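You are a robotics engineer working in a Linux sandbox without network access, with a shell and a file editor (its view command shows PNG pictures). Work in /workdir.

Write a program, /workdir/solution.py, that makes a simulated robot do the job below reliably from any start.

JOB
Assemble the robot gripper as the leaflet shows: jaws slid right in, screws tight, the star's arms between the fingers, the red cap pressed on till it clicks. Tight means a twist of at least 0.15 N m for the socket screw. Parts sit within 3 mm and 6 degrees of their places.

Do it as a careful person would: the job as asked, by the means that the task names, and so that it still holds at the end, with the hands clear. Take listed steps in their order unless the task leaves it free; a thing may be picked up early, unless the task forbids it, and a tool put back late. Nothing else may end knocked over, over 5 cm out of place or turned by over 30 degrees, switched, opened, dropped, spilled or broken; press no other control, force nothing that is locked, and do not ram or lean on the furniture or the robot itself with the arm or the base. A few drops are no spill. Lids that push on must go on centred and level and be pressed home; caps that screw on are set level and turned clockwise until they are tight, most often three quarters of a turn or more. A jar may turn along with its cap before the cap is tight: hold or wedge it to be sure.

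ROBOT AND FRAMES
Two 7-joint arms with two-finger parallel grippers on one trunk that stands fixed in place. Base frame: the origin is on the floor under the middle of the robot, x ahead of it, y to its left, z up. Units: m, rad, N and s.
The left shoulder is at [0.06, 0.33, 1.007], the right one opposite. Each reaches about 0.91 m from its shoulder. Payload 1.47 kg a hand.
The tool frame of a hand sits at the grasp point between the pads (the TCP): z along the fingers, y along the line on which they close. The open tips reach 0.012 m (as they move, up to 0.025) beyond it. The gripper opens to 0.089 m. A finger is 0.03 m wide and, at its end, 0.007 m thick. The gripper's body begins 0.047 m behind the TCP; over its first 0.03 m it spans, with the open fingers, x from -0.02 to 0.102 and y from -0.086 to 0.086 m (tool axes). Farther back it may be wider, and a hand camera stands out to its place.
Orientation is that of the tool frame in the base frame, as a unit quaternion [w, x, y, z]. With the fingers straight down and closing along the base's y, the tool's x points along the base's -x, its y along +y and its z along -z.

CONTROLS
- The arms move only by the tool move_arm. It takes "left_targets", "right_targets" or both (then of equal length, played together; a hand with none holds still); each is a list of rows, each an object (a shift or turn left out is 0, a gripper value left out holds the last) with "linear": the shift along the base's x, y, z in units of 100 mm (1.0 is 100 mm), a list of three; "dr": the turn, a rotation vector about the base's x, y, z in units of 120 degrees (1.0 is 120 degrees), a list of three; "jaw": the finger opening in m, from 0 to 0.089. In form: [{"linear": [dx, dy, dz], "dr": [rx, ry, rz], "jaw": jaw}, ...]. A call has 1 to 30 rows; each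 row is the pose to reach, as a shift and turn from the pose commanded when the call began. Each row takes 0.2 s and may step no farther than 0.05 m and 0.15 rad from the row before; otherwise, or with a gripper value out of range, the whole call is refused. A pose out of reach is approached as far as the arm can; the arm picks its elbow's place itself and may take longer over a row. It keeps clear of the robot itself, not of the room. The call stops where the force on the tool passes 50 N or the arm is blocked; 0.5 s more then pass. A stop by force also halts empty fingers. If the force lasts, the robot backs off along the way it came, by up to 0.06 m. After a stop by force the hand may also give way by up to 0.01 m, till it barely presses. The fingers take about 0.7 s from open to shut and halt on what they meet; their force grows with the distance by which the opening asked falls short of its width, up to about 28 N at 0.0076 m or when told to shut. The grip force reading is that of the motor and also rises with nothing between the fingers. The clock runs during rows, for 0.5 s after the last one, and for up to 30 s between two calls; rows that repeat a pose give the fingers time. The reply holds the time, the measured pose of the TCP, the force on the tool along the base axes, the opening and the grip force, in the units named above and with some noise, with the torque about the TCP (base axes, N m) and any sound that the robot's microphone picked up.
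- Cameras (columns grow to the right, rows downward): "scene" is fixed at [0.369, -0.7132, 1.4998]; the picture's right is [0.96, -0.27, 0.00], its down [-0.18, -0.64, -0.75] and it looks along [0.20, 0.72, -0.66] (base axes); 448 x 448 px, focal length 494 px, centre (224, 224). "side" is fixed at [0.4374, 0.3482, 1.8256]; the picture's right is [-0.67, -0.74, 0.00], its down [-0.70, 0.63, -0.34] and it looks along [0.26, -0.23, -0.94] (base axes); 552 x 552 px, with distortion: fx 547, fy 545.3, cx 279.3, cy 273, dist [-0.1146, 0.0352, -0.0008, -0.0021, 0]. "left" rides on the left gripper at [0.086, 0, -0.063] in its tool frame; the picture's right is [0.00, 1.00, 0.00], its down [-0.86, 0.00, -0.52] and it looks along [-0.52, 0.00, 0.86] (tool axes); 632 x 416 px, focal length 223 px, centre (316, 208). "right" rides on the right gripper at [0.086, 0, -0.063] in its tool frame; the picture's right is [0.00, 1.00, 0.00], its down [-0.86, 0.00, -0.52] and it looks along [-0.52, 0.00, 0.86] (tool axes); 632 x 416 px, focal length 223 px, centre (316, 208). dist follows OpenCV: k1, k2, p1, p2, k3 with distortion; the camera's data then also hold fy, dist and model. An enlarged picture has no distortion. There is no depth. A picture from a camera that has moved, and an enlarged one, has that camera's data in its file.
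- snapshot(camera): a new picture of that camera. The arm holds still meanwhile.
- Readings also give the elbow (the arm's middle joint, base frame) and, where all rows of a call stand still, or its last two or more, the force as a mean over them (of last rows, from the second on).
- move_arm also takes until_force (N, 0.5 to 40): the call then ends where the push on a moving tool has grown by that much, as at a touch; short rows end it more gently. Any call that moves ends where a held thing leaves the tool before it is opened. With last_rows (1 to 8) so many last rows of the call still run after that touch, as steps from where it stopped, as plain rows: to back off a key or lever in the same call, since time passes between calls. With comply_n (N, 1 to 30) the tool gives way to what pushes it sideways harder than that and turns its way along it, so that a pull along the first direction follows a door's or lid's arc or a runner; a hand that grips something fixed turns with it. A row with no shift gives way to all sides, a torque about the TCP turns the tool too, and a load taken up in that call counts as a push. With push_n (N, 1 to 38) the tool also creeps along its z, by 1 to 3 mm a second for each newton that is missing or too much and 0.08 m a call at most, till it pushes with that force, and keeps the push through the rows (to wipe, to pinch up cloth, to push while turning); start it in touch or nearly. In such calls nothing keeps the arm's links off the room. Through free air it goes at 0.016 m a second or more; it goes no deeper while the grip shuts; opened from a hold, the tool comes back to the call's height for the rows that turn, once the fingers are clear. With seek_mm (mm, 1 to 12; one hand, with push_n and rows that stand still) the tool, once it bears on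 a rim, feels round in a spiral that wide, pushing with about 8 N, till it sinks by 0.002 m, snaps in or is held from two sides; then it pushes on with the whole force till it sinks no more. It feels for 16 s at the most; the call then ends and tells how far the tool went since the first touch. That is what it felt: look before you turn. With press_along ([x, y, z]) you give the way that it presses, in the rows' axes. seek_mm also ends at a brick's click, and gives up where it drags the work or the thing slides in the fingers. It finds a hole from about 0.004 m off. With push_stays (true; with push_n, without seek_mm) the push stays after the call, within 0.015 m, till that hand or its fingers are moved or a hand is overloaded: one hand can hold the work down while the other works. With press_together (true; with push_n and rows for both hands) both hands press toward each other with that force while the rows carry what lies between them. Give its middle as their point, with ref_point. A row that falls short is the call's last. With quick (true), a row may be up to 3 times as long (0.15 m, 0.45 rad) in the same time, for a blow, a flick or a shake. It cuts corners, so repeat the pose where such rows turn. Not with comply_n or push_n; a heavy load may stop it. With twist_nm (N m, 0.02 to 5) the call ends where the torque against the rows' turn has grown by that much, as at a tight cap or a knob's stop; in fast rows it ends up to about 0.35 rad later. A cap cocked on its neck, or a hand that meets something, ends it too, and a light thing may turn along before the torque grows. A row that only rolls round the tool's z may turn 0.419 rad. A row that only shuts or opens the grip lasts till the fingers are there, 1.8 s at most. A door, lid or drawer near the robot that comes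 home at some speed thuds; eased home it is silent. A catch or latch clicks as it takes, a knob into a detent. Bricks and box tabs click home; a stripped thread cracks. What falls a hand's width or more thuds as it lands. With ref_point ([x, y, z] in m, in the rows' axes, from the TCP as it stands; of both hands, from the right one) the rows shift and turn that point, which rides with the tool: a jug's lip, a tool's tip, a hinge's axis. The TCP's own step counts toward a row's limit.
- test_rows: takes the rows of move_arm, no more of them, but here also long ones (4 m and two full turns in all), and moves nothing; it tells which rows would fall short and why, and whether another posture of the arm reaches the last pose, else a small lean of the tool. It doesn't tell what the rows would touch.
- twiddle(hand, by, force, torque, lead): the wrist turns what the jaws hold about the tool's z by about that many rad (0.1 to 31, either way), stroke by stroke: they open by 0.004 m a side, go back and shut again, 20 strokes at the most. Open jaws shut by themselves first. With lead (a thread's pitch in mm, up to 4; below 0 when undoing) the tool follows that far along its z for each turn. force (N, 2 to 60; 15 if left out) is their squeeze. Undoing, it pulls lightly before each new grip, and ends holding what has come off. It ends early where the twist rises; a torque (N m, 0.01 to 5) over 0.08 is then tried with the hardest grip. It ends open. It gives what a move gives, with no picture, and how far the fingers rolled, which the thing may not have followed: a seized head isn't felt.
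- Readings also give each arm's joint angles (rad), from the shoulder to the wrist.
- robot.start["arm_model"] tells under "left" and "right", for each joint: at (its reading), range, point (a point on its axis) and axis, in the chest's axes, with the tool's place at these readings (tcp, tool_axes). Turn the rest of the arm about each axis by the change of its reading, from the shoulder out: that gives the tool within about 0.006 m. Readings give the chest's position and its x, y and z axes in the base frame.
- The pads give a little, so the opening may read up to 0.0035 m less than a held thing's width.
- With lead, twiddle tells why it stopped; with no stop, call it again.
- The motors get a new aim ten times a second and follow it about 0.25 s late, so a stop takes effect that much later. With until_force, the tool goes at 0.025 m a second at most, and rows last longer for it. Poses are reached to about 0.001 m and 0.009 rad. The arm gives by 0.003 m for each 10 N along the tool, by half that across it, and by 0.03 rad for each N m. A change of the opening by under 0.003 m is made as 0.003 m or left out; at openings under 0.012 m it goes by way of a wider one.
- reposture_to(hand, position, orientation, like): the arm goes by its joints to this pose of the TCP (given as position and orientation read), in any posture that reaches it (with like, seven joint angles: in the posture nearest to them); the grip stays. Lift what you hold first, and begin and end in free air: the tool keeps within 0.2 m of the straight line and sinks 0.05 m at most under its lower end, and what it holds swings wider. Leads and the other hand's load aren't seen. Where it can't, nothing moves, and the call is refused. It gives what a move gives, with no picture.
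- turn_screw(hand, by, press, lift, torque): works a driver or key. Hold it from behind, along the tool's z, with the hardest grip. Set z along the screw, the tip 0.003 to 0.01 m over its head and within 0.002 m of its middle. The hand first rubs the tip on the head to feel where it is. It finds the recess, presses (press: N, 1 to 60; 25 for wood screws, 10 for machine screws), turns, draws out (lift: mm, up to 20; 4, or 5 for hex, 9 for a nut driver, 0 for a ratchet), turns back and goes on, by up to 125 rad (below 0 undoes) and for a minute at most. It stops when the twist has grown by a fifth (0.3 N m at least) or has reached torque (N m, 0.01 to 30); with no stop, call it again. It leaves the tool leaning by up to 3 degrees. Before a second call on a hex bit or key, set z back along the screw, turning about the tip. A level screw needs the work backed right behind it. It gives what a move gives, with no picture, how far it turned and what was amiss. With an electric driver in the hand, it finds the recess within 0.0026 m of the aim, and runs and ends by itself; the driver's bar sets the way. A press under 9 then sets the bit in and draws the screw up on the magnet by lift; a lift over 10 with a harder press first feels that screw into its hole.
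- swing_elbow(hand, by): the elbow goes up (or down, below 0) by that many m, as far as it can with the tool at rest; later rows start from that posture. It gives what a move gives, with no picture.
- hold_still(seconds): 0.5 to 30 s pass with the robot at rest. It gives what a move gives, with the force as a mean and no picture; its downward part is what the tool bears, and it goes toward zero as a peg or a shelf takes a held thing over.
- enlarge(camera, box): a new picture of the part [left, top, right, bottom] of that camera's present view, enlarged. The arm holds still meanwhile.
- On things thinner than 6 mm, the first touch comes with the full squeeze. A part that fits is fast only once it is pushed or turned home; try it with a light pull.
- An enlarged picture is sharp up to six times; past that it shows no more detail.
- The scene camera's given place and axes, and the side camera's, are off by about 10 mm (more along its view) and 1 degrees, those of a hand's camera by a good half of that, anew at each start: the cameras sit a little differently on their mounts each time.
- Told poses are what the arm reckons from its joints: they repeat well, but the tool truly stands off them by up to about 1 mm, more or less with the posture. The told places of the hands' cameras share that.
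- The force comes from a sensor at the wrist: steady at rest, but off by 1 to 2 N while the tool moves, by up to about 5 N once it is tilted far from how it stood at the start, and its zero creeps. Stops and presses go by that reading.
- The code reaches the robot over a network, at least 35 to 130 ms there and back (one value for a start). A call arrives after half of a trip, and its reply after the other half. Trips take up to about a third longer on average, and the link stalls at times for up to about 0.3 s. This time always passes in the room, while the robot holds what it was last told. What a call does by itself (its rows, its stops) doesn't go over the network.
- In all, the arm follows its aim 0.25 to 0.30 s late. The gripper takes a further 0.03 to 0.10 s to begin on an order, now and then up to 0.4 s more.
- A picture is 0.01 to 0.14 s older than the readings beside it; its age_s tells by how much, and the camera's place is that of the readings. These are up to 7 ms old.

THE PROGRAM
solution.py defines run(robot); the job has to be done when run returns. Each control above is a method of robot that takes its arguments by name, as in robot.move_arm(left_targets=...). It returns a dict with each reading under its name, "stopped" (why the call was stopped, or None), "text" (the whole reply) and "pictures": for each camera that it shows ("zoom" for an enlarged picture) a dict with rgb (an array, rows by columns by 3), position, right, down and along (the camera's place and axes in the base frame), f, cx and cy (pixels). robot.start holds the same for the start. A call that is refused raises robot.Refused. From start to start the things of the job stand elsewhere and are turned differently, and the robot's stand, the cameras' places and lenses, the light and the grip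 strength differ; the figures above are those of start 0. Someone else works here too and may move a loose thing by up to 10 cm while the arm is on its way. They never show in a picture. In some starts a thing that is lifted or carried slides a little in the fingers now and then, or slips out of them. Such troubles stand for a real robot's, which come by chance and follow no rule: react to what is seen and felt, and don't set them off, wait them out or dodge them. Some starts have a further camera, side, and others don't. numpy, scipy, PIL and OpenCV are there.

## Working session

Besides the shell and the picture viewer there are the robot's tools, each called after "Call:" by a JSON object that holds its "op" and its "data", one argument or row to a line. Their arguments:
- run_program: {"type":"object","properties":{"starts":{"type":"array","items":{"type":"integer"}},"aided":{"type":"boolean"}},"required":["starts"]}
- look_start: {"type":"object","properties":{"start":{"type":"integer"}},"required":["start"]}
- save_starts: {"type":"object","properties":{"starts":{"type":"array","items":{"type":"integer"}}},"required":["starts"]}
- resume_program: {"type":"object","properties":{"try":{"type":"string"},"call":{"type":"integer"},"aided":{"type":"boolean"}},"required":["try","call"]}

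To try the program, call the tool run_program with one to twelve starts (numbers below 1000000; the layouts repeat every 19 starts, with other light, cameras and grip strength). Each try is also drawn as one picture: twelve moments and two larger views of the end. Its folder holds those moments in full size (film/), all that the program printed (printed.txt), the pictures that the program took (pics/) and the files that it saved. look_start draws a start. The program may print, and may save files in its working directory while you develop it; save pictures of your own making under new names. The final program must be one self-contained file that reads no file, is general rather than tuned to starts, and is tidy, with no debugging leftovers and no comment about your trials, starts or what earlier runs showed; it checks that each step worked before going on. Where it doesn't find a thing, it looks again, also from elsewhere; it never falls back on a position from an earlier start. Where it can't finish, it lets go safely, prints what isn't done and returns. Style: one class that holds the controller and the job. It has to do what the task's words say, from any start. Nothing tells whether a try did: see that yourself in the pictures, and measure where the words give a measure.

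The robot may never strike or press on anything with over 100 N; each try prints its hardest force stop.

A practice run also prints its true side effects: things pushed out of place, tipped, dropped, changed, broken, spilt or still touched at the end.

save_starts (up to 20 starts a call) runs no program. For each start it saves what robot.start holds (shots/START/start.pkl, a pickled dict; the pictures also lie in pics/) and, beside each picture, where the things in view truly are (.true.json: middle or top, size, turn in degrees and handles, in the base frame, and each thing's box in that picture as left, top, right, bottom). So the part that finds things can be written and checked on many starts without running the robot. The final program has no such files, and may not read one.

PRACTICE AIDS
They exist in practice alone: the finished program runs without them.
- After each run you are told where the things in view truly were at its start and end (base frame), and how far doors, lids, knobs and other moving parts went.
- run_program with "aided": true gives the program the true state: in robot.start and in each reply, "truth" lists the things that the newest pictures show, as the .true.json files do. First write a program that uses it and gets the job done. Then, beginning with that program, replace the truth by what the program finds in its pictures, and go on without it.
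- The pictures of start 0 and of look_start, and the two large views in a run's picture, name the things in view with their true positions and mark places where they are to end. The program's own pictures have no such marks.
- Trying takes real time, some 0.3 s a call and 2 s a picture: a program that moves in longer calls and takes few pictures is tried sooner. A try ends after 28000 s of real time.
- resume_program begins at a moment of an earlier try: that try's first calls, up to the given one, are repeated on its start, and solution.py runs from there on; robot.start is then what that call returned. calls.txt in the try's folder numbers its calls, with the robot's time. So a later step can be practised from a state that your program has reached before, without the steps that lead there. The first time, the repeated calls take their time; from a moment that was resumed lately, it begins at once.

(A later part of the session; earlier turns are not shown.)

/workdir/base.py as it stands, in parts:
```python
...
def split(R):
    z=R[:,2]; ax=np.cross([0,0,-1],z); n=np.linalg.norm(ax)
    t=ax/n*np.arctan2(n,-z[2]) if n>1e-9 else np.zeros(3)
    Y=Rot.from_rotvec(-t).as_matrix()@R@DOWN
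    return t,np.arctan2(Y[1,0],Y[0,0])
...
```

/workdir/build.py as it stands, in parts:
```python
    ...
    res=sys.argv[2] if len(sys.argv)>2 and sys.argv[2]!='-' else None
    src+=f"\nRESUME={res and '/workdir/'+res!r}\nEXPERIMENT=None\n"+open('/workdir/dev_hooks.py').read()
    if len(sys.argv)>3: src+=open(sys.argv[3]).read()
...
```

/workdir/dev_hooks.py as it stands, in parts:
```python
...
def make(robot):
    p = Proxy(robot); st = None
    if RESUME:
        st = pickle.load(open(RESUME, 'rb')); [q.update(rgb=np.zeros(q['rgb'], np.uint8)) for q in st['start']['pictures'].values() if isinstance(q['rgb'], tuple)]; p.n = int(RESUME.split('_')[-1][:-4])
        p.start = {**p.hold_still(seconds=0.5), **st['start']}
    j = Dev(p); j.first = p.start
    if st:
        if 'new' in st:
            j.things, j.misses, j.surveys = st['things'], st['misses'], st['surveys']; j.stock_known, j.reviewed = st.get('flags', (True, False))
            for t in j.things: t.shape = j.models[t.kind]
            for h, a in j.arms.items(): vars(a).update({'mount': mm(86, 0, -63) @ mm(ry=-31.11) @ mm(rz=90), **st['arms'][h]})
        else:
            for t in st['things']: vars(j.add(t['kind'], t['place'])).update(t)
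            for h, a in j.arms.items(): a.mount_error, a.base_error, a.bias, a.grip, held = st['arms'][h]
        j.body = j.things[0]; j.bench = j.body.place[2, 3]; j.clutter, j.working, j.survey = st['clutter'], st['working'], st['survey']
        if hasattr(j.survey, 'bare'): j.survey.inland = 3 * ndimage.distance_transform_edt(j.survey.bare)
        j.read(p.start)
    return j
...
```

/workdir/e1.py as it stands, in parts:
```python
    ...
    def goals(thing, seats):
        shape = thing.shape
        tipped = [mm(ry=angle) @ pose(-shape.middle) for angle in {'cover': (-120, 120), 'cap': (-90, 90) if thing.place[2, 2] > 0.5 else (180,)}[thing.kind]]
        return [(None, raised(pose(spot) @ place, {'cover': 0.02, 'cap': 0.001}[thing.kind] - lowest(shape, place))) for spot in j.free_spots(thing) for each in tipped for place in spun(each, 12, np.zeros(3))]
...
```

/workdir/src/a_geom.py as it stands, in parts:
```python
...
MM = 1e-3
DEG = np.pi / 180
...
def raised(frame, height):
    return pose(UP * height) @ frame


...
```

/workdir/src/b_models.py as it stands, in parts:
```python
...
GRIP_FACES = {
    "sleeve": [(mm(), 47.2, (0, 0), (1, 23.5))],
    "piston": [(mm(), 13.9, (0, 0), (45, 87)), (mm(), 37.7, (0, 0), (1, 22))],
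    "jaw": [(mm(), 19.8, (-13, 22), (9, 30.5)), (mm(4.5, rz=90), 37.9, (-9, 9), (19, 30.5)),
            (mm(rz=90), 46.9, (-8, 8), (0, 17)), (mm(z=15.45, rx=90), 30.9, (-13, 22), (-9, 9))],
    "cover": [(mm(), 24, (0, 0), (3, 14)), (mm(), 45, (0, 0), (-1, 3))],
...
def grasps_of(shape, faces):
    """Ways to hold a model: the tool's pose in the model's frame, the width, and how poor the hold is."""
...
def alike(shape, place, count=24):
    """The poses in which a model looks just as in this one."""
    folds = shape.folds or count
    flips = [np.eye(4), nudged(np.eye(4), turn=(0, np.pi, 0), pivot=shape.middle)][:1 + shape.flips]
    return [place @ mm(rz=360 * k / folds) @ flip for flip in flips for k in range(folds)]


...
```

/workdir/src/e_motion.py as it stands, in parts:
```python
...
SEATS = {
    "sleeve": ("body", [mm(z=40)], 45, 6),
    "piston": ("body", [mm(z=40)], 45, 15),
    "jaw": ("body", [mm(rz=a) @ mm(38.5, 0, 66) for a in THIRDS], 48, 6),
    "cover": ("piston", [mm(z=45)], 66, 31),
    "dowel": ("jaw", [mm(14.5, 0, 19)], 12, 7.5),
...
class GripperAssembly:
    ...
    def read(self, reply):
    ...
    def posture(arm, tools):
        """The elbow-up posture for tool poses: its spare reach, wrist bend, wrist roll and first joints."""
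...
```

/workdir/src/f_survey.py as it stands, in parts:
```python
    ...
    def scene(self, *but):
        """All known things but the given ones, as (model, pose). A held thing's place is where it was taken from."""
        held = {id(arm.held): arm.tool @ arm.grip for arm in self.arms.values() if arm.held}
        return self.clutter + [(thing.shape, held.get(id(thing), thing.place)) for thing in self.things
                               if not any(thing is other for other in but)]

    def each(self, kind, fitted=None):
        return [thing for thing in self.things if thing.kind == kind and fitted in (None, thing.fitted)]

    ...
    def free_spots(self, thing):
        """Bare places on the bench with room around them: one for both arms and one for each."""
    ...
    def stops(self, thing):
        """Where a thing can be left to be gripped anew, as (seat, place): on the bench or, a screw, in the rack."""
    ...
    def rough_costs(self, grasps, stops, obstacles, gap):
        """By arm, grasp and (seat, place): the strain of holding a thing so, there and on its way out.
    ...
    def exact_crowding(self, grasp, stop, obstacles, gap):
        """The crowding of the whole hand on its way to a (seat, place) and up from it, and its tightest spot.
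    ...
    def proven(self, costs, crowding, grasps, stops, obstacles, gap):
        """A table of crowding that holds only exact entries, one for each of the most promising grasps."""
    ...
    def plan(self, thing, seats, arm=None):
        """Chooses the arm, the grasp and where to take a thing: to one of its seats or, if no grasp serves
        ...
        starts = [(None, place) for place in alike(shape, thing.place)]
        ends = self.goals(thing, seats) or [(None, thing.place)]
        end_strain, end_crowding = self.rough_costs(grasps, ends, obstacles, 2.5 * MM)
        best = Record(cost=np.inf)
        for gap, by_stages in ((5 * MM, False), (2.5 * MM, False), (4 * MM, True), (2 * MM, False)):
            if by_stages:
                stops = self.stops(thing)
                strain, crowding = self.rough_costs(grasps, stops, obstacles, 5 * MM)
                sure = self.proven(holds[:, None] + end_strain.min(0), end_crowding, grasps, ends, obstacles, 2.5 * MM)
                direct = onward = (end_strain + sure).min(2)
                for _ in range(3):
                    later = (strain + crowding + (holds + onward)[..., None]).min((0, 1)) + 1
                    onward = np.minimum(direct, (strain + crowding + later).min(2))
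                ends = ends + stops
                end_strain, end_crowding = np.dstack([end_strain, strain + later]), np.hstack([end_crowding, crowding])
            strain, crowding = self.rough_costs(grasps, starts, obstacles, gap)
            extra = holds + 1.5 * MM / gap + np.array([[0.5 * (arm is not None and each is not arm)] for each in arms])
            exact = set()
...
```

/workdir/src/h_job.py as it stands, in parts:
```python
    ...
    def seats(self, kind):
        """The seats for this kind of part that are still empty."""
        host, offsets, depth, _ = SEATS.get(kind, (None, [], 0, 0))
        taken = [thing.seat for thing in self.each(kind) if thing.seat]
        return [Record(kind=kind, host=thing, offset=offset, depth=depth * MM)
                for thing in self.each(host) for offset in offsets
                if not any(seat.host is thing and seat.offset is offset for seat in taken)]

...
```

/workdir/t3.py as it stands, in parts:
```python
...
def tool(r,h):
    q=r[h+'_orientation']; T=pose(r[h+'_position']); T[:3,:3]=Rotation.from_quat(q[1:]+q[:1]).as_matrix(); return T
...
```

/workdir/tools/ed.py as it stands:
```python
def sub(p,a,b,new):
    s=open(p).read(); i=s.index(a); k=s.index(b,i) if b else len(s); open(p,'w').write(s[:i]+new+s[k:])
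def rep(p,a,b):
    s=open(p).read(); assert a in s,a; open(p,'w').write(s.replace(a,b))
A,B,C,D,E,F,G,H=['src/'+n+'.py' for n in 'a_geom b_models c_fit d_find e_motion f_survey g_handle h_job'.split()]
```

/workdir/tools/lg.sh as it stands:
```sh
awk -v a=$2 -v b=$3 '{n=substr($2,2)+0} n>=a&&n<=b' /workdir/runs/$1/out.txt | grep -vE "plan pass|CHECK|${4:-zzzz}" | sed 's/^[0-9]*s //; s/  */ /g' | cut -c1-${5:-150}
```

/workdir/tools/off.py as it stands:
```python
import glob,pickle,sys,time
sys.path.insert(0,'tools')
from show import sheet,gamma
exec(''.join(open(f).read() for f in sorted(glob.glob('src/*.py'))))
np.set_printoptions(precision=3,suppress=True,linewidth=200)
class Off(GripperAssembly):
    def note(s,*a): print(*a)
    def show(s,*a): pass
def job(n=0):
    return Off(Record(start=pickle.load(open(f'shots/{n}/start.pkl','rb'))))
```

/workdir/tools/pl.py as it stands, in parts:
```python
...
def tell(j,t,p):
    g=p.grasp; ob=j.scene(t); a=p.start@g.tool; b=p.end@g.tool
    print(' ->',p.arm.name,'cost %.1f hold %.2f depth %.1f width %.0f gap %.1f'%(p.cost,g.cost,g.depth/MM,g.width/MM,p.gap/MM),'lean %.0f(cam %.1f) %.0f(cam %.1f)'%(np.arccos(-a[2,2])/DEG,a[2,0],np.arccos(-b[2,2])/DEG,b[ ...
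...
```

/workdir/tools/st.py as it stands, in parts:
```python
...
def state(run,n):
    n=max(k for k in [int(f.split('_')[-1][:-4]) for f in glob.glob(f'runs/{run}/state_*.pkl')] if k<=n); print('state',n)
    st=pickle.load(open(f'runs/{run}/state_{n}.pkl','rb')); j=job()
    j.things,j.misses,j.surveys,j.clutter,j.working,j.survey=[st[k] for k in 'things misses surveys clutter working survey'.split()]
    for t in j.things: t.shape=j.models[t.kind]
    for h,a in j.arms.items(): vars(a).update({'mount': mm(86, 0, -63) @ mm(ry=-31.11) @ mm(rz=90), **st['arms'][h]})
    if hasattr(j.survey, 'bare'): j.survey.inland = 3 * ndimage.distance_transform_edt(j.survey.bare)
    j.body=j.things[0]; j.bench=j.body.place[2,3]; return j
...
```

```bash
cd /workdir && cat > t1.py <<'EOF'
exec(open('tools/pl.py').read().split("if __name__")[0])
import collections
def why(j,t,stops,gap,top=12):
    ob=j.scene(t); G=j.grasps.setdefault(t.kind,None) or grasps_of(t.shape,GRIP_FACES[t.kind]); j.grasps[t.kind]=G
    st,cr=j.rough_costs(G,stops,ob,gap); c=st.min(0)+cr+np.array([g.cost for g in G])[:,None]; print(len(G),'grasps; reach',np.isfinite(st.min((0,2))).sum(),'rough',np.isfinite(c.min(1)).sum())
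    seen=collections.OrderedDict(); ok=set()
    for k in np.argsort(c.min(1))[:min(150,np.isfinite(c.min(1)).sum())]:
        e=c[k].argmin(); g=G[k]; x,spot=j.exact_crowding(g,stops[e],ob,gap); b=stops[e][1]@g.tool
        key=(round(g.width/MM),round(np.arccos(-g.tool[2,2])/DEG),round(np.arccos(-b[2,2])/DEG),float(round(b[2,0],1)),bool(np.isfinite(x)))
        seen.setdefault(key,(round(c[k,e],1),st[:,k,e].round(1),round(float(x),1),spot.round(3),b[:3,3].round(3)))
    for k,v in list(seen.items())[:top]: print(k,*v)
if __name__=='__main__':
  for run,n in (('029_start8',729),('029_start13',981)):
    j=state(run,n); t=j.each('key')[0]; print(t.place.round(3), j.each('holder')[0].place[:3,3])
    why(j,t,[(None,p) for p in alike(t.shape,t.place)],4*MM); why(j,t,j.goals(t,j.seats('key')),2.5*MM)
EOF
cp t1.py tools/why.py; python3 t1.py; python3 - <<'EOF'
import cv2,glob,numpy as np
ims=[cv2.imread(f'/workdir/runs/029_start{k}/film.png')[600:,100:540] for k in (8,13)]
cv2.imwrite('/workdir/v/m.png',cv2.resize(np.hstack(ims),None,fx=1.5,fy=1.5))
EOF
```

```text
state 729
[[-0.979  0.013 -0.204  0.603]
 [-0.204 -0.061  0.977 -0.434]
 [ 0.     0.998  0.062  0.748]
 [ 0.     0.     0.     1.   ]] [ 0.665 -0.275  0.741]
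5916 grasps; reach 2539 rough 2349
(76, 105, 19, -0.3, True) 0.5 [inf 0.2] 0.1 [ 0.541 -0.343  0.747] [ 0.58  -0.325  0.764]
(6, 105, 19, -0.3, True) 0.5 [inf 0.2] 0.1 [ 0.577 -0.381  0.744] [ 0.59  -0.374  0.772]
(6, 90, 4, -0.1, True) 0.5 [inf 0.2] 0.1 [ 0.6   -0.383  0.786] [ 0.589 -0.369  0.772]
(6, 90, 4, 0.1, True) 0.6 [inf 0.3] 0.1 [ 0.578 -0.357  0.788] [ 0.589 -0.369  0.772]
(76, 105, 19, 0.3, True) 0.6 [inf 0.3] 0.1 [ 0.541 -0.343  0.747] [ 0.58  -0.325  0.764]
(76, 60, 26, -0.4, False) 0.6 [inf 0.3] inf [ 0.643 -0.283  0.789] [ 0.578 -0.318  0.764]
(76, 90, 4, -0.1, True) 0.6 [inf 0.2] 0.2 [ 0.638 -0.297  0.792] [ 0.579 -0.323  0.763]
(6, 105, 19, 0.3, True) 0.6 [inf 0.3] 0.1 [ 0.605 -0.376  0.744] [ 0.59  -0.374  0.772]
(76, 75, 11, -0.2, False) 0.6 [inf 0.4] inf [ 0.644 -0.285  0.793] [ 0.579 -0.32   0.764]
(76, 75, 11, 0.2, False) 0.7 [inf 0.4] inf [ 0.644 -0.285  0.793] [ 0.579 -0.32   0.764]
(76, 90, 4, 0.1, True) 0.7 [inf 0.3] 0.2 [ 0.638 -0.297  0.792] [ 0.579 -0.323  0.763]
(76, 75, 11, -0.2, True) 0.7 [inf 0.3] 0.2 [ 0.644 -0.285  0.796] [ 0.579 -0.32   0.767]
5916 grasps; reach 856 rough 856
(76, 8, 8, -0.1, True) 0.3 [inf  0.] 0.1 [ 0.684 -0.234  0.888] [ 0.666 -0.275  0.865]
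(76, 0, 0, -0.0, True) 0.4 [inf  0.] 0.1 [ 0.68  -0.234  0.892] [ 0.665 -0.275  0.867]
(76, 8, 8, 0.1, True) 0.4 [inf 0.1] 0.1 [ 0.675 -0.234  0.895] [ 0.663 -0.275  0.868]
(76, 15, 15, -0.3, True) 0.5 [inf 0.2] 0.1 [ 0.688 -0.234  0.886] [ 0.667 -0.275  0.866]
state 981
[[ 0.512 -0.053  0.857  0.658]
 [ 0.859  0.032 -0.511 -0.275]
 [ 0.     0.998  0.062  0.745]
 [ 0.     0.     0.     1.   ]] [ 0.665 -0.426  0.741]
5916 grasps; reach 1088 rough 1016
(76, 90, 4, 0.1, True) 0.4 [inf  0.] 0.6 [ 0.843 -0.368  0.829] [ 0.755 -0.333  0.761]
(6, 90, 4, 0.1, True) 0.4 [inf 0.1] 0.1 [ 0.698 -0.315  0.745] [ 0.715 -0.309  0.77 ]
(76, 90, 4, 0.1, False) 0.5 [inf  0.] inf [ 0.846 -0.37   0.829] [ 0.758 -0.335  0.762]
(6, 90, 4, -0.1, True) 0.6 [inf 0.2] 0.1 [ 0.712 -0.291  0.745] [ 0.715 -0.309  0.77 ]
(76, 90, 4, -0.1, True) 0.6 [inf 0.2] 0.1 [ 0.77  -0.285  0.746] [ 0.755 -0.333  0.761]
(6, 75, 11, -0.2, True) 0.6 [inf 0.2] 0.1 [ 0.716 -0.326  0.744] [ 0.717 -0.31   0.772]
(6, 75, 11, 0.2, True) 0.8 [inf 0.4] 0.1 [ 0.73  -0.302  0.744] [ 0.717 -0.31   0.772]
(76, 105, 19, 0.3, True) 0.9 [inf 0.5] 0.1 [ 0.721 -0.37   0.744] [ 0.753 -0.332  0.762]
5916 grasps; reach 840 rough 838
(76, 8, 8, -0.1, True) 0.3 [inf  0.] 0.1 [ 0.685 -0.384  0.889] [ 0.666 -0.426  0.866]
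(76, 0, 0, 0.0, True) 0.4 [inf  0.] 0.1 [ 0.68  -0.384  0.893] [ 0.665 -0.426  0.868]
(76, 8, 8, 0.1, True) 0.4 [inf 0.1] 0.1 [ 0.675 -0.384  0.895] [ 0.664 -0.426  0.869]
(76, 15, 15, -0.3, True) 0.6 [inf 0.3] 0.1 [ 0.685 -0.384  0.888] [ 0.664 -0.426  0.867]
(76, 15, 15, 0.3, True) 0.7 [inf 0.4] 0.1 [ 0.671 -0.384  0.897] [ 0.663 -0.426  0.869]
```

View /workdir/v/m.png

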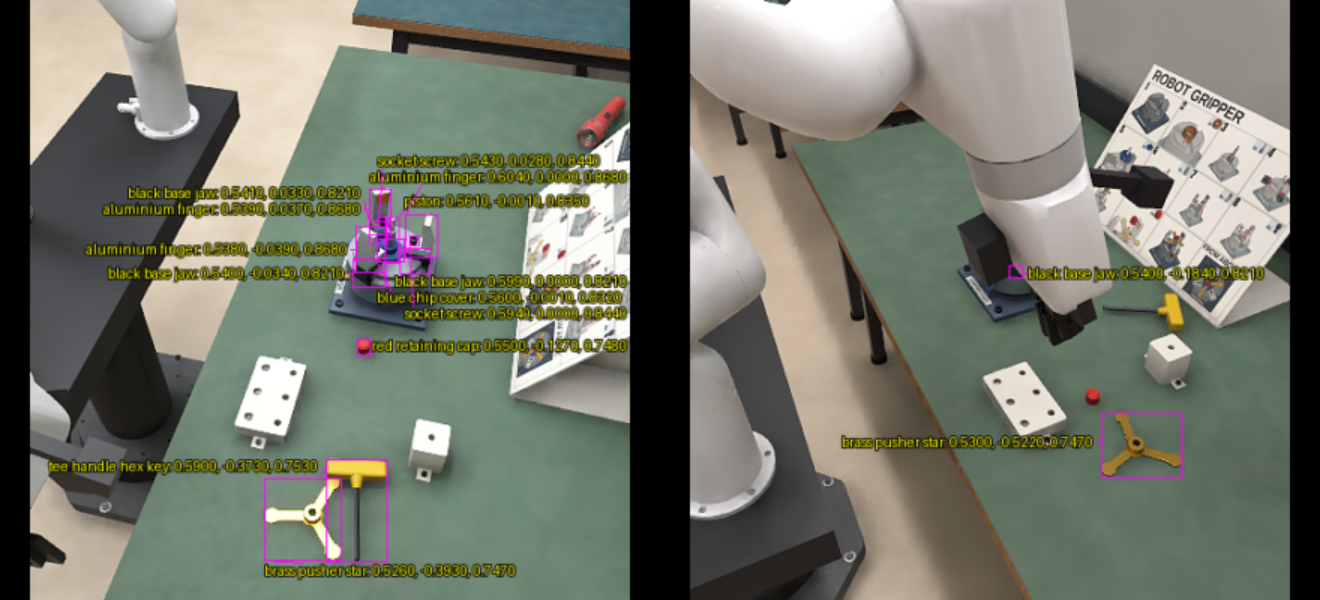

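```bash
cd /workdir && cat > /tmp/e.py <<'EOF'
exec(open('tools/ed.py').read())
rep(F,"""                sure = self.proven(holds[:, None] + end_strain.min(0), end_crowding, grasps, ends, obstacles, 2.5 * MM)
""","""                last_leg = (holds + (strain + crowding).min((0, 2)))[:, None] + end_strain.min(0)
                sure = self.proven(last_leg, end_crowding, grasps, ends, obstacles, 2.5 * MM)
""")
EOF
python3 /tmp/e.py; cat > t1.py <<'EOF'
exec(open('tools/why.py').read().split("\nif __name__")[0])
for run,n in (('029_start8',729),('029_start13',981)):
    j=state(run,n); t=j.each('key')[0]; tell(j,t,j.plan(t,j.seats('key')))
for run,n in (('029_start4',485),('029_start7',518)):
    j=state(run,n); t=j.each('screw',False)[0]; print(t.place[:3,3])
    why(j,t,j.goals(t,j.seats('screw')),2.5*MM,20)
EOF
python3 t1.py; sh tools/lg.sh 029_start4 373 485 "found|way|sunk|bearings|locate|inspect|before|closed" | head -40
```

```text
state 729
  plan pass 0.005 5916 0 inf
  plan pass 0.0025 5916 0 inf
  plan pass 0.004 5916 0 inf
  plan pass 0.002 5916 0 inf
#373 FIT screw [0.615 -0.154 0.744] 1.00
#378 plan right 5.80 0.0080 0.97 0.0000 True
#382 SETBACK the screw is not where it was 
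#413 FIT screw [0.616 -0.154 0.744] 1.00
#417 plan right 5.81 0.0080 0.97 0.0000 True
#426 grip [-1.7 -0.3 -0.1 -0.0 -2.4 0.0] 0.66 0.66 0.0132
#430 FIT screw [0.557 0.003 0.739] 1.00
#435 plan left 2.55 0.0080 1.11 15.00 False
#443 grip [0.49 0.43 0.09 0.10 0.66 0.21] 0.48 0.48 0.0132
#446 insert False [0.27 0.08 0.29 0.16 -0.37 0.18] [-1.0 0.5 2.1] 
#449 FIT screw [0.616 -0.234 0.743] 1.00
#454 plan right 5.63 0.0080 0.97 0.0000 True
#462 grip [-1.2 0.1 -0.0 0.0 -2.3 0.0] 0.65 0.65 0.0127
#466 FIT screw [0.557 0.003 0.740] 1.00
#471 plan left 3.02 0.0080 1.61 8.00 False
#479 grip [-0.2 -0.2 0.2 -0.1 1.0 0.1] 0.66 0.66 0.0127
#482 insert False [0.39 0.07 0.09 -0.15 -0.04 0.14] [-1.1 0.8 2.3] 
#485 SETBACK no screw is in sight and within reach Traceback (most recent call last):
  File "/workdir/t1.py", line 3, in <module>
    j=state(run,n); t=j.each('key')[0]; tell(j,t,j.plan(t,j.seats('key')))
                                                 ~~~~~~^^^^^^^^^^^^^^^^^^
  File "<string>", line 1651, in plan
RuntimeError: there is no way to take hold of the key
```

```bash
cd /workdir && cat > t1.py <<'EOF'
exec(open('tools/why.py').read().split("\nif __name__")[0])
j=state('029_start8',729); t=j.each('key')[0]; ob=j.scene(t); G=j.grasps['key']=grasps_of(t.shape,GRIP_FACES['key'])
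S=j.stops(t); E=j.goals(t,j.seats('key')); print(len(S),j.free_spots(t))
a,b=j.rough_costs(G,S,ob,5*MM); c,d=j.rough_costs(G,E,ob,2.5*MM)
pitch=np.array([round(np.arccos(-g.tool[2,2])/DEG) for g in G]); w=np.array([g.width for g in G])>0.05
for p in np.unique(pitch): print(p,(w&(pitch==p)).sum(),(a+b)[:,w&(pitch==p)].min(initial=99).round(1),(c+d)[:,w&(pitch==p)].min(initial=99).round(1),end=' | ')
tot=(a+b).min((0,2))+(c+d).min((0,2))+[g.cost for g in G]
for k in np.argsort(tot)[:4]:
    e=(c+d)[:,k].min(0).argmin(); print(pitch[k],G[k].width,tot[k],j.exact_crowding(G[k],E[e],ob,2.5*MM), S[(a+b)[:,k].min(0).argmin()][1][2])
for run,n in (('029_start4',485),('029_start7',518)):
    j=state(run,n); t=j.each('screw',False)[0]; print(t.place[:3,3])
    why(j,t,j.goals(t,j.seats('screw')),2.5*MM,20)
EOF
python3 t1.py
```

```text
state 729
144 [array([ 0.406, -0.003,  0.739]), array([0.532, 0.33 , 0.739]), array([ 0.559, -0.255,  0.739])]
0 130 99.0 0.0 | 8 304 99.0 0.1 | 15 300 99.0 0.1 | 22 344 99.0 1.4 | 30 340 1.2 99.0 | 45 332 0.6 99.0 | 60 336 0.2 99.0 | 75 292 0.1 99.0 | 90 260 0.2 99.0 | 105 292 0.1 99.0 | 120 336 0.4 99.0 | 135 332 0.2 99.0 | 150 340 0.1 99.0 | 165 300 0.1 99.0 | 180 130 0.1 99.0 | 165 0.076 inf (array(inf), array([ 0.679, -0.275,  0.476])) [-0.     0.131 -0.991  0.863]
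165 0.076 inf (array(inf), array([ 0.679, -0.275,  0.476])) [-0.     0.131 -0.991  0.863]
165 0.076 inf (array(inf), array([ 0.676, -0.275,  0.475])) [-0.     0.131 -0.991  0.863]
165 0.076 inf (array(inf), array([ 0.676, -0.275,  0.475])) [-0.     0.131 -0.991  0.863]
state 485
[ 0.616 -0.194  0.743]
1608 grasps; reach 512 rough 144
(13, 15, 15, 0.3, True) 1.8 [0.1 inf] 0.7 [0.742 0.042 0.863] [0.731 0.051 0.877]
(13, 15, 15, 0.3, False) 1.9 [inf 0.2] inf [0.678 0.015 0.894] [0.695 0.027 0.88 ]
(13, 8, 8, 0.1, False) 1.9 [0.1 inf] inf [0.694 0.096 0.895] [0.695 0.077 0.879]
(13, 15, 15, -0.3, True) 2.0 [0.4 inf] 0.7 [0.742 0.06  0.863] [0.731 0.051 0.877]
(13, 8, 8, -0.1, False) 2.0 [0.2 inf] inf [0.678 0.087 0.895] [0.695 0.077 0.879]
(13, 15, 15, -0.3, False) 2.0 [inf 0.4] inf [0.694 0.005 0.894] [0.695 0.027 0.88 ]
(13, 22, 22, 0.4, True) 2.1 [0.3 0.5] 1.0 [0.701 0.007 0.897] [0.726 0.051 0.874]
(13, 8, 8, 0.1, True) 2.2 [0.1 inf] 1.0 [0.697 0.091 0.896] [0.698 0.071 0.879]
(13, 22, 22, 0.4, False) 2.2 [inf 0.3] inf [0.676 0.011 0.892] [0.694 0.025 0.88 ]
(13, 22, 22, -0.4, True) 2.3 [0.5 0.7] 1.0 [0.701 0.007 0.897] [0.726 0.051 0.874]
(13, 22, 22, -0.4, False) 2.4 [0.4 inf] inf [0.675 0.092 0.892] [0.694 0.078 0.88 ]
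(13, 8, 8, -0.1, True) 2.4 [0.2 inf] 1.0 [0.697 0.091 0.896] [0.698 0.071 0.879]
(13, 30, 30, 0.5, False) 2.5 [1.  0.5] inf [0.698 0.007 0.9  ] [0.73  0.051 0.875]
(13, 30, 30, -0.5, False) 2.6 [1.1 0.6] inf [0.698 0.007 0.9  ] [0.73  0.051 0.875]
(13, 0, 0, 0.0, False) 2.8 [0.5 inf] inf [0.681 0.085 0.893] [0.695 0.074 0.878]
(13, 45, 45, -0.7, False) 4.7 [1.2 inf] inf [0.692 0.099 0.894] [0.691 0.083 0.881]
(13, 45, 45, 0.7, False) 4.7 [1.2 inf] inf [0.692 0.099 0.894] [0.691 0.083 0.881]
state 518
[ 0.614 -0.336  0.743]
1608 grasps; reach 512 rough 141
(13, 15, 15, 0.3, True) 1.8 [inf 0.1] 0.7 [ 0.743 -0.06   0.861] [ 0.731 -0.051  0.878]
(13, 15, 15, 0.3, False) 1.9 [0.2 inf] inf [ 0.694 -0.006  0.894] [ 0.696 -0.027  0.88 ]
(13, 8, 8, 0.1, False) 1.9 [inf 0.1] inf [ 0.679 -0.087  0.896] [ 0.696 -0.077  0.879]
(13, 15, 15, -0.3, True) 2.0 [inf 0.4] 0.7 [ 0.743 -0.06   0.861] [ 0.731 -0.051  0.878]
(13, 8, 8, -0.1, False) 2.0 [inf 0.2] inf [ 0.695 -0.097  0.896] [ 0.696 -0.077  0.879]
(13, 15, 15, -0.3, False) 2.0 [0.4 inf] inf [ 0.678 -0.015  0.894] [ 0.696 -0.027  0.88 ]
(13, 22, 22, 0.4, True) 2.1 [0.6 0.3] 0.9 [ 0.734 -0.062  0.851] [ 0.729 -0.051  0.876]
(13, 22, 22, 0.4, False) 2.2 [0.3 inf] inf [ 0.676 -0.012  0.892] [ 0.695 -0.025  0.88 ]
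(13, 22, 22, -0.4, True) 2.3 [0.8 0.5] 0.9 [ 0.734 -0.039  0.851] [ 0.729 -0.051  0.876]
(13, 22, 22, -0.4, False) 2.4 [0.4 inf] inf [ 0.676 -0.012  0.892] [ 0.695 -0.025  0.88 ]
(13, 8, 8, 0.1, True) 2.4 [inf 0.1] 1.0 [ 0.682 -0.082  0.898] [ 0.699 -0.072  0.882]
(13, 30, 30, 0.5, False) 2.5 [0.5 1. ] inf [ 0.698 -0.007  0.9  ] [ 0.73  -0.051  0.875]
(13, 8, 8, -0.1, True) 2.6 [inf 0.3] 1.0 [ 0.682 -0.082  0.898] [ 0.699 -0.072  0.882]
(13, 30, 30, -0.5, False) 2.6 [0.6 1.1] inf [ 0.698 -0.007  0.9  ] [ 0.73  -0.051  0.875]
(13, 45, 45, -0.7, False) 4.3 [1.7 inf] inf [ 0.684 -0.096  0.889] [ 0.723 -0.051  0.871]
(13, 45, 45, 0.7, False) 4.8 [inf 1.2] inf [ 0.69  -0.104  0.889] [ 0.692 -0.083  0.881]
```

```bash
cd /workdir && cat >> tools/st.py <<'EOF'
_state=state
def state(run,n):
    j=_state(run,n)
    for t in j.things:
        if t.seat: t.seat.offset=min(SEATS[t.kind][1],key=lambda o:abs(o-t.seat.offset).sum())
    return j
EOF
python3 - <<'EOF'
exec(open('tools/ed.py').read())
rep('dev_hooks.py',"            for t in j.things: t.shape = j.models[t.kind]\n            for h","            for t in j.things:\n                t.shape = j.models[t.kind]\n                if t.seat: t.seat.offset = min(SEATS[t.kind][1], key=lambda o: abs(o - t.seat.offset).sum())\n            for h")
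EOF
cat > t1.py <<'EOF'
exec(open('tools/why.py').read().split("\nif __name__")[0])
for run,n in (('029_start4',485),('029_start7',518)):
    j=state(run,n); t=j.each('screw',False)[0]; ob=j.scene(t); G=grasps_of(t.shape,GRIP_FACES['screw']); E=j.goals(t,j.seats('screw')); print(len(E))
    j.strain=lambda arm,tools: np.zeros(tools.shape[:-2])
    st,cr=j.rough_costs(G,E,ob,2.5*MM); R=[]
    for g,e in np.argwhere(np.isfinite(cr)):
        if G[g].cost>3 or G[g].tool[2,2]>-0.8: continue
        b=E[e][1]@G[g].tool
        sp=[[j.posture(a,raised(b,h*MM)).spare/MM for h in (0,26,55,85)] for a in j.arms.values()]
        R.append((max(s[1] for s in sp),g,e,np.array(sp)))
    k=0
    for s,g,e,sp in sorted(R,key=lambda r:-r[0])[:400]:
        x=j.exact_crowding(G[g],E[e],ob,2.5*MM)[0]
        if np.isfinite(x):
            b=E[e][1]@G[g].tool; print(round(np.arccos(-b[2,2])/DEG),round(G[g].cost,1),round(float(x),1),sp.round(0).tolist(),[round(float(j.posture(a,b).roll),1) for a in j.arms.values()]); k+=1
            if k>6: break
EOF
python3 t1.py
```

```text
state 485
24
8 1.6 0.9 [[11.0, 6.0, -1.0, -9.0], [11.0, 6.0, -0.0, -9.0]] [1.6, 0.6]
8 1.6 0.9 [[11.0, 6.0, -1.0, -9.0], [11.0, 6.0, -0.0, -9.0]] [-1.6, -2.6]
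8 1.6 0.7 [[11.0, 6.0, -1.0, -10.0], [11.0, 6.0, -1.0, -9.0]] [1.6, 0.6]
8 1.6 0.7 [[11.0, 6.0, -1.0, -10.0], [11.0, 6.0, -1.0, -9.0]] [-1.6, -2.6]
8 2.0 0.7 [[11.0, 5.0, -2.0, -10.0], [11.0, 6.0, -1.0, -9.0]] [1.6, 0.6]
8 2.0 0.7 [[11.0, 5.0, -2.0, -10.0], [11.0, 6.0, -1.0, -9.0]] [-1.6, -2.6]
8 3.0 0.6 [[11.0, 5.0, -2.0, -11.0], [11.0, 5.0, -1.0, -10.0]] [1.6, 0.6]
state 518
24
8 1.6 0.9 [[10.0, 5.0, -1.0, -9.0], [12.0, 6.0, -1.0, -9.0]] [-0.6, -1.6]
8 1.6 0.9 [[10.0, 5.0, -1.0, -9.0], [12.0, 6.0, -1.0, -9.0]] [2.6, 1.6]
8 1.6 0.8 [[10.0, 5.0, -2.0, -10.0], [11.0, 6.0, -1.0, -10.0]] [-0.6, -1.6]
8 1.6 0.8 [[10.0, 5.0, -2.0, -10.0], [11.0, 6.0, -1.0, -10.0]] [2.6, 1.6]
8 2.0 0.7 [[10.0, 5.0, -2.0, -10.0], [11.0, 6.0, -2.0, -10.0]] [-0.6, -1.6]
8 2.0 0.7 [[10.0, 5.0, -2.0, -10.0], [11.0, 6.0, -2.0, -10.0]] [2.6, 1.6]
8 3.0 0.6 [[10.0, 5.0, -2.0, -11.0], [11.0, 5.0, -2.0, -11.0]] [-0.6, -1.6]
```

```bash
cd /workdir && for d in runs/02[1349]_start*; do echo "$(basename $d): $(awk '/FIT sleeve/{f=1; printf " || "} /FIT piston/{f=0} f&&/ plan (l|r)/{printf "%s d%s p%s ", $4,$6,$8} f&&/ insert /{sub(/.* insert /,""); sub(/\].*/,""); gsub(/\[/,""); printf "<%s %s,%s,%s>", substr($1,1,1),$2,$3,$4; g=1; next} f&&g&&/ grip /{printf " tilt %s ", $8} f&&/locate sleeve/{sub(/.*locate sleeve/,""); printf " loc%s", $0} {g=0}' $d/out.txt | cut -c1-330)"; done
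```

```text
021_start0:  || left d0.0130 p30.00  || left d0.0050 p0.0000 <T 0.3,-0.1,16.4> tilt 0.24 <T 0.2,0.1,15.9> tilt 0.40 <T 0.1,0.2,16.7> tilt 0.86 <F -0.18,0.15,0.30> loc [-0.13 -0.08 0.30 0.00 0.00 -0.00] 0.66 truth [0.66, 0.05, 0.792] yaw -63.0 tilt 0 [0.78, 0.804]
021_start2:  || right d0.0130 p22.00  || right d0.0050 p0.0000  || right d0.0050 p0.0000 <T -0.1,-0.2,15.6> tilt 4.7 <F -0.05,-0.77,0.69> loc [-0.00 0.13 0.05 0.00 0.00 0.00] 0.79 truth [0.61, -0.1, 0.792] yaw -172.0 tilt 0 [0.78, 0.804]
021_start3:  || left d0.0050 p15.00 <F -0.3,-0.1,1.8> loc [-0.28 -0.16 0.04 0.00 0.00 -0.00] 0.75 truth [0.51, 0.0, 0.792] yaw -72.0 tilt 0 [0.78, 0.804]
021_start5:  || right d0.0050 p0.0000 <F -0.13,0.48,0.13> loc [-0.14 -0.14 0.03 0.00 0.00 0.00] 0.74 truth [0.46, 0.0, 0.792] yaw -26.0 tilt 0 [0.78, 0.804]
023_start11:  || left d0.0050 p0.0000 <F 0.43,0.00,0.41> loc [0.19 0.06 -0.00 0.00 0.00 0.00] 0.73 
023_start12:  || left d0.0050 p0.0000 <F 0.44,0.35,0.93> loc [0.15 -0.08 -0.47 0.00 0.00 -0.00] 0.71 
023_start14:  || right d0.0050 p15.00 <F 0.2,-0.5,1.5> loc [0.10 0.34 -0.17 0.00 0.00 -0.00] 0.73 
023_start3:  || left d0.0050 p15.00 <T -0.3,0.1,16.5> tilt 1.9 <F -0.1,-0.2,1.5> loc [-0.31 -0.11 -0.30 0.00 0.00 -0.00] 0.72 
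023_start4:  || left d0.0050 p15.00 <F -0.32,-0.19,0.93> loc [0.21 0.09 0.32 0.00 0.00 0.00] 0.67 
023_start6:  || left d0.0050 p15.00 <F -0.2,-0.1,1.9> loc [0.22 -0.42 -0.13 0.00 0.00 -0.00] 0.69 
024_start11:  || left d0.0050 p0.0000 <T -0.3,0.4,16.1> tilt 3.6 <F -0.22,-0.20,0.77> loc [0.04 -0.26 -0.64 0.00 0.00 0.00] 0.75 
024_start12:  || left d0.0050 p0.0000 <T -0.3,0.3,16.3> tilt 2.7 <T -0.4,-0.1,17.1> tilt 0.40 <T 0.9,-0.6,17.0> tilt 2.1 <F -0.1,0.4,1.9> loc [0.0 -0.2 2.3 0.0 0.0 -0.0] 0.45 
024_start14:  || right d0.0050 p15.00 <F 0.2,0.1,1.2> loc [0.12 0.44 -0.26 0.00 0.00 0.00] 0.73 
024_start3:  || left d0.0050 p15.00 <F 0.1,-0.1,1.4> loc [-0.32 0.20 -0.25 0.00 0.00 -0.00] 0.70 
024_start4:  || left d0.0050 p15.00 <T 0.2,-0.5,16.3> tilt 3.3 <T 0.2,0.9,15.8> tilt 1.7 <T 0.3,-0.0,12.1> tilt 16.8 <T -3.5,4.3,16.9> tilt -6.9 <F -0.2,0.7,2.2> loc [0.00 -0.03 0.26 0.00 0.00 0.00] 0.66 
024_start6:  || left d0.0050 p15.00 <F -0.07,-0.53,0.97> loc [-0.08 -0.16 -0.22 0.00 0.00 0.00] 0.69 
029_start13:  || right d0.0050 p0.0000 <T -0.8,0.5,16.2> tilt 2.5 <T -0.7,0.2,15.9> tilt 5.0 <T 0.3,0.4,16.6> tilt 4.1 <T -0.6,0.0,3.3> loc [-0.41 0.23 0.20 0.00 0.00 0.00] 0.72 
029_start15:  || right d0.0155 p15.00  || left d0.0050 p0.0000 <F 0.19,-0.09,0.14> loc [0.10 -0.11 -0.24 0.00 0.00 -0.00] 0.70 
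029_start2:  || right d0.0155 p15.00  || right d0.0155 p15.00  || right d0.0050 p0.0000 <F -0.02,0.26,-0.08> loc [0.16 -0.15 -0.31 0.00 0.00 -0.00] 0.74 
029_start4:  || left d0.0050 p15.00 <F 0.3,-0.1,2.1> loc [0.28 -0.14 -0.15 0.00 0.00 0.00] 0.66 
029_start5:  || right d0.0050 p0.0000 <T 0.1,0.1,15.3> tilt 11.3 <T 0.3,0.4,16.3> tilt 6.0 <T 0.6,0.7,16.0> tilt 10.9 <T -0.5,-0.4,6.5> tilt -0.01 <T 0.6,-0.7,16.3> tilt 7.2 <T -0.5,1.0,14.1> tilt 16.1 
029_start7:  || right d0.0050 p15.00  || right d0.0050 p15.00 <T -0.2,-0.9,15.5> tilt 2.9 <T -0.1,-0.0,16.5> tilt 2.0 <T 0.7,-0.2,15.7> tilt 2.1 <T -0.4,-1.3,14.9> tilt 0.70 <T 1.5,-0.3,16.0> tilt 0.91 <T -0.1,0.4,16.7> tilt 0.36  || right d0.0050 p15.00 <F 0.2,0.1,1.2> loc [-0.16 0.18 -0.65 0.00 0.00 -0.00] 0.72 
029_start8:  || left d0.0050 p0.0000 <T -0.9,0.3,15.3> tilt 6.6 <T -0.8,0.4,15.7> tilt 2.8 <T 0.6,-0.4,17.1> tilt 2.4 <T -1.3,0.8,15.5> tilt 5.6 <T 0.1,-1.2,17.4> tilt 1.1 <T -0.2,0.8,4.2> loc [0.21 0.52 -0.58 0.00 0.00 -0.00] 0.74 
029_start9:  || left d0.0050 p15.00 <F -0.12,-0.02,0.99> loc [-0.24 -0.01 -0.46 0.00 0.00 0.00] 0.74 
```

```bash
cd /workdir && sh tools/lg.sh 029_start4 485 600 "found|way|sunk|inspect|locate screw" 110 | head -60;  sh tools/lg.sh 029_start13 335 425 "found|way|sunk|inspect|bearings" 120 | head -44
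```

```text
#485 SETBACK no screw is in sight and within reach 
#487 bearings [-0.40 0.24 -0.22] 0.77 [1.2 -1.1 0.2]
#489 bearings [0.08 0.04 0.21] 0.77 [0.75 -0.86 0.03]
#491 bearings [0.11 -0.03 -0.44] 0.74 [0.83 -0.83 0.24]
#491 locate jaw [-0.18 -0.18 0.00 0.00 0.00 0.57] 0.56 
#491 locate jaw [0.40 -0.06 0.00 0.00 0.00 0.12] 0.33 
#491 locate jaw [0.75 0.31 0.00 0.00 0.00 0.34] 0.38 
#491 locate finger [-0.11 0.36 -0.03 0.00 0.00 -0.24] 0.60 
#491 locate finger [-0.00 -0.13 -0.00 0.00 0.00 0.05] 0.64 
#491 locate finger [-0.81 0.08 -0.07 0.00 0.00 -0.33] 0.62 
#517 SETBACK no screw is in sight and within reach 
#519 bearings [-0.29 0.11 -0.48] 0.75 [-0.47 0.75 0.22]
#521 bearings [0.27 -0.14 0.16] 0.77 [-0.77 0.86 -0.26]
#523 bearings [0.03 -0.08 0.16] 0.80 [-0.50 0.73 -0.10]
#523 locate jaw [0.14 0.02 0.00 0.00 0.00 0.48] 0.58 
#523 locate jaw [0.09 0.01 0.00 0.00 0.00 0.16] 0.43 
#523 locate jaw [-0.92 0.08 0.00 0.00 0.00 -0.31] 0.45 
#523 locate finger [-0.14 -0.03 0.20 0.00 0.00 -0.30] 0.56 
#523 locate finger [-0.11 0.11 0.32 0.00 0.00 -0.15] 0.56 
#523 locate finger [0.79 0.09 0.31 0.00 0.00 0.50] 0.59 
#548 SETBACK no screw is in sight and within reach 
#550 bearings [-0.09 0.16 0.50] 0.76 [0.95 -0.86 -0.20]
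#552 bearings [-0.06 -0.30 -0.03] 0.77 [0.85 -0.70 0.30]
#554 bearings [-0.09 0.09 -0.02] 0.75 [0.79 -1.00 0.27]
#554 locate jaw [-0.12 -0.12 0.00 0.00 0.00 -0.40] 0.57 
#554 locate jaw [0.20 -0.04 0.00 0.00 0.00 -0.16] 0.35 
#554 locate jaw [8.3 0.2 0.0 0.0 0.0 0.3] 0.44 
#554 locate finger [0.09 0.12 -0.06 0.00 0.00 0.16] 0.60 
#554 locate finger [-0.01 -0.13 -0.06 0.00 0.00 -0.04] 0.61 
#554 locate finger [0.31 -0.32 -0.04 0.00 0.00 0.06] 0.19 
#554 LOST finger
#554 locate dowel [0.00 0.00 0.00 0.00 0.00 -0.00] 0.0000 
#554 LOST dowel
#554 LOST screw
#593 bearings [-0.26 0.34 -0.27] 0.75 [-0.47 0.65 0.06]
#595 bearings [0.23 -0.40 -0.12] 0.75 [-0.73 0.99 -0.20]
#597 bearings [0.14 0.10 0.46] 0.80 [-0.50 0.58 -0.32]
#597 locate jaw [0.42 0.07 0.00 0.00 0.00 0.46] 0.55 
#597 locate jaw [0.05 0.01 0.00 0.00 0.00 0.09] 0.37 
#597 locate jaw [0.2 -0.3 0.0 0.0 0.0 1.6] 0.33 
#597 locate finger [-0.44 -0.05 0.18 0.00 0.00 -0.35] 0.56 
#597 locate finger [-0.07 0.09 0.25 0.00 0.00 -0.18] 0.56 
#597 LOST screw
#335 locate screw [-0.35 0.09 -0.35 0.00 0.00 0.00] 0.63 
#335 FIT screw [0.466 -0.395 0.744] 1.00
#339 plan right 3.22 0.0065 1.82 0.0000 False
#342 before [-0.46 0.25 -0.25 0.00 -0.00 0.00] 0.64
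#344 closed 0.0116 0.0130 [-0.2 -0.7 2.8] [0.8 -0.1 -1.4 -0.0 -0.1 0.2]
#348 grip [-4.0 -0.2 4.8 0.1 -0.1 0.1] 0.55 0.69 0.0116
#349 locate finger [0.39 0.01 -0.01 0.00 0.00 0.16] 0.49 
#351 insert True [0.0 -0.9 10.7 -0.2 -0.0 -0.0] [0.10 0.10 0.30] 
#352 grip [0.20 0.26 0.03 -0.16 0.02 -0.11] 0.55 0.55 0.0116
#354 grip [-0.2 0.7 -0.1 -1.3 -0.4 0.0] 0.63 0.63 0.0116
#355 locate finger [0.10 -0.01 0.00 0.00 0.00 0.05] 0.43 
#357 insert True [0.1 -0.6 10.4 0.1 0.2 0.0] [0.20 0.00 0.40] 
#358 grip [-0.05 0.16 -0.02 -0.30 -0.03 0.00] 0.53 0.53 0.0116
#360 grip [-0.4 0.8 -0.2 -1.0 -0.1 -0.1] 0.60 0.60 0.0116
#361 locate finger [-0.03 -0.06 0.01 0.00 0.00 -0.06] 0.42 
#363 insert True [-0.9 -1.0 10.5 0.2 -0.2 0.2] [0.00 0.00 0.40] 
#364 grip [-0.12 0.07 -0.04 -0.06 -0.09 -0.03] 0.55 0.55 0.0116
#366 grip [0.21 0.53 0.02 -0.74 0.28 -0.09] 0.60 0.60 0.0116
#367 locate finger [-0.03 -0.01 -0.00 0.00 0.00 0.02] 0.46 
#369 insert True [0.9 -0.8 10.4 0.1 0.1 -0.3] [0.10 0.20 0.20] 
#370 grip [0.20 -0.51 0.07 0.01 0.15 0.33] 0.56 0.56 0.0116
#372 grip [-0.18 0.59 -0.13 -0.52 -0.01 -0.21] 0.62 0.62 0.0116
#373 locate finger [-0.03 0.12 0.01 0.00 0.00 0.25] 0.46 
#375 insert True [-0.6 0.1 10.5 -0.1 -0.0 -0.2] [0.30 0.10 0.20] 
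#376 grip [0.00 0.33 -0.03 -0.33 -0.14 -0.09] 0.59 0.59 0.0116
#378 grip [-0.19 0.10 -0.15 -0.23 -0.50 0.01] 0.62 0.62 0.0116
#379 locate finger [-0.05 0.01 -0.00 0.00 0.00 0.07] 0.48 
#381 insert True [-0.1 -1.0 10.4 -0.2 0.1 0.2] [-0.30 -0.10 0.50] 
#382 grip [-0.08 -0.03 -0.01 -0.03 0.11 0.02] 0.55 0.55 0.0116
#383 SETBACK the screw does not go in 
#385 grip [0.48 0.28 0.19 -0.17 0.81 -0.13] 0.70 0.70 0.0116
#395 locate jaw [-0.31 0.21 0.00 0.00 0.00 -0.08] 0.49 
#395 locate jaw [0.33 -0.19 0.00 0.00 0.00 -0.08] 0.33 
#395 locate jaw [0.17 -0.05 0.00 0.00 0.00 -0.26] 0.35 
#395 locate finger [-0.28 0.45 0.09 0.00 0.00 0.62] 0.60 
#395 locate finger [-0.40 0.08 0.18 0.00 0.00 0.03] 0.58 
#395 locate finger [1.2 0.1 0.2 0.0 0.0 0.0] 0.64 
#395 locate screw [-0.1 -0.6 1.1 0.0 0.0 0.0] 0.64 
#425 FIT screw [0.466 -0.355 0.744] 1.00
```

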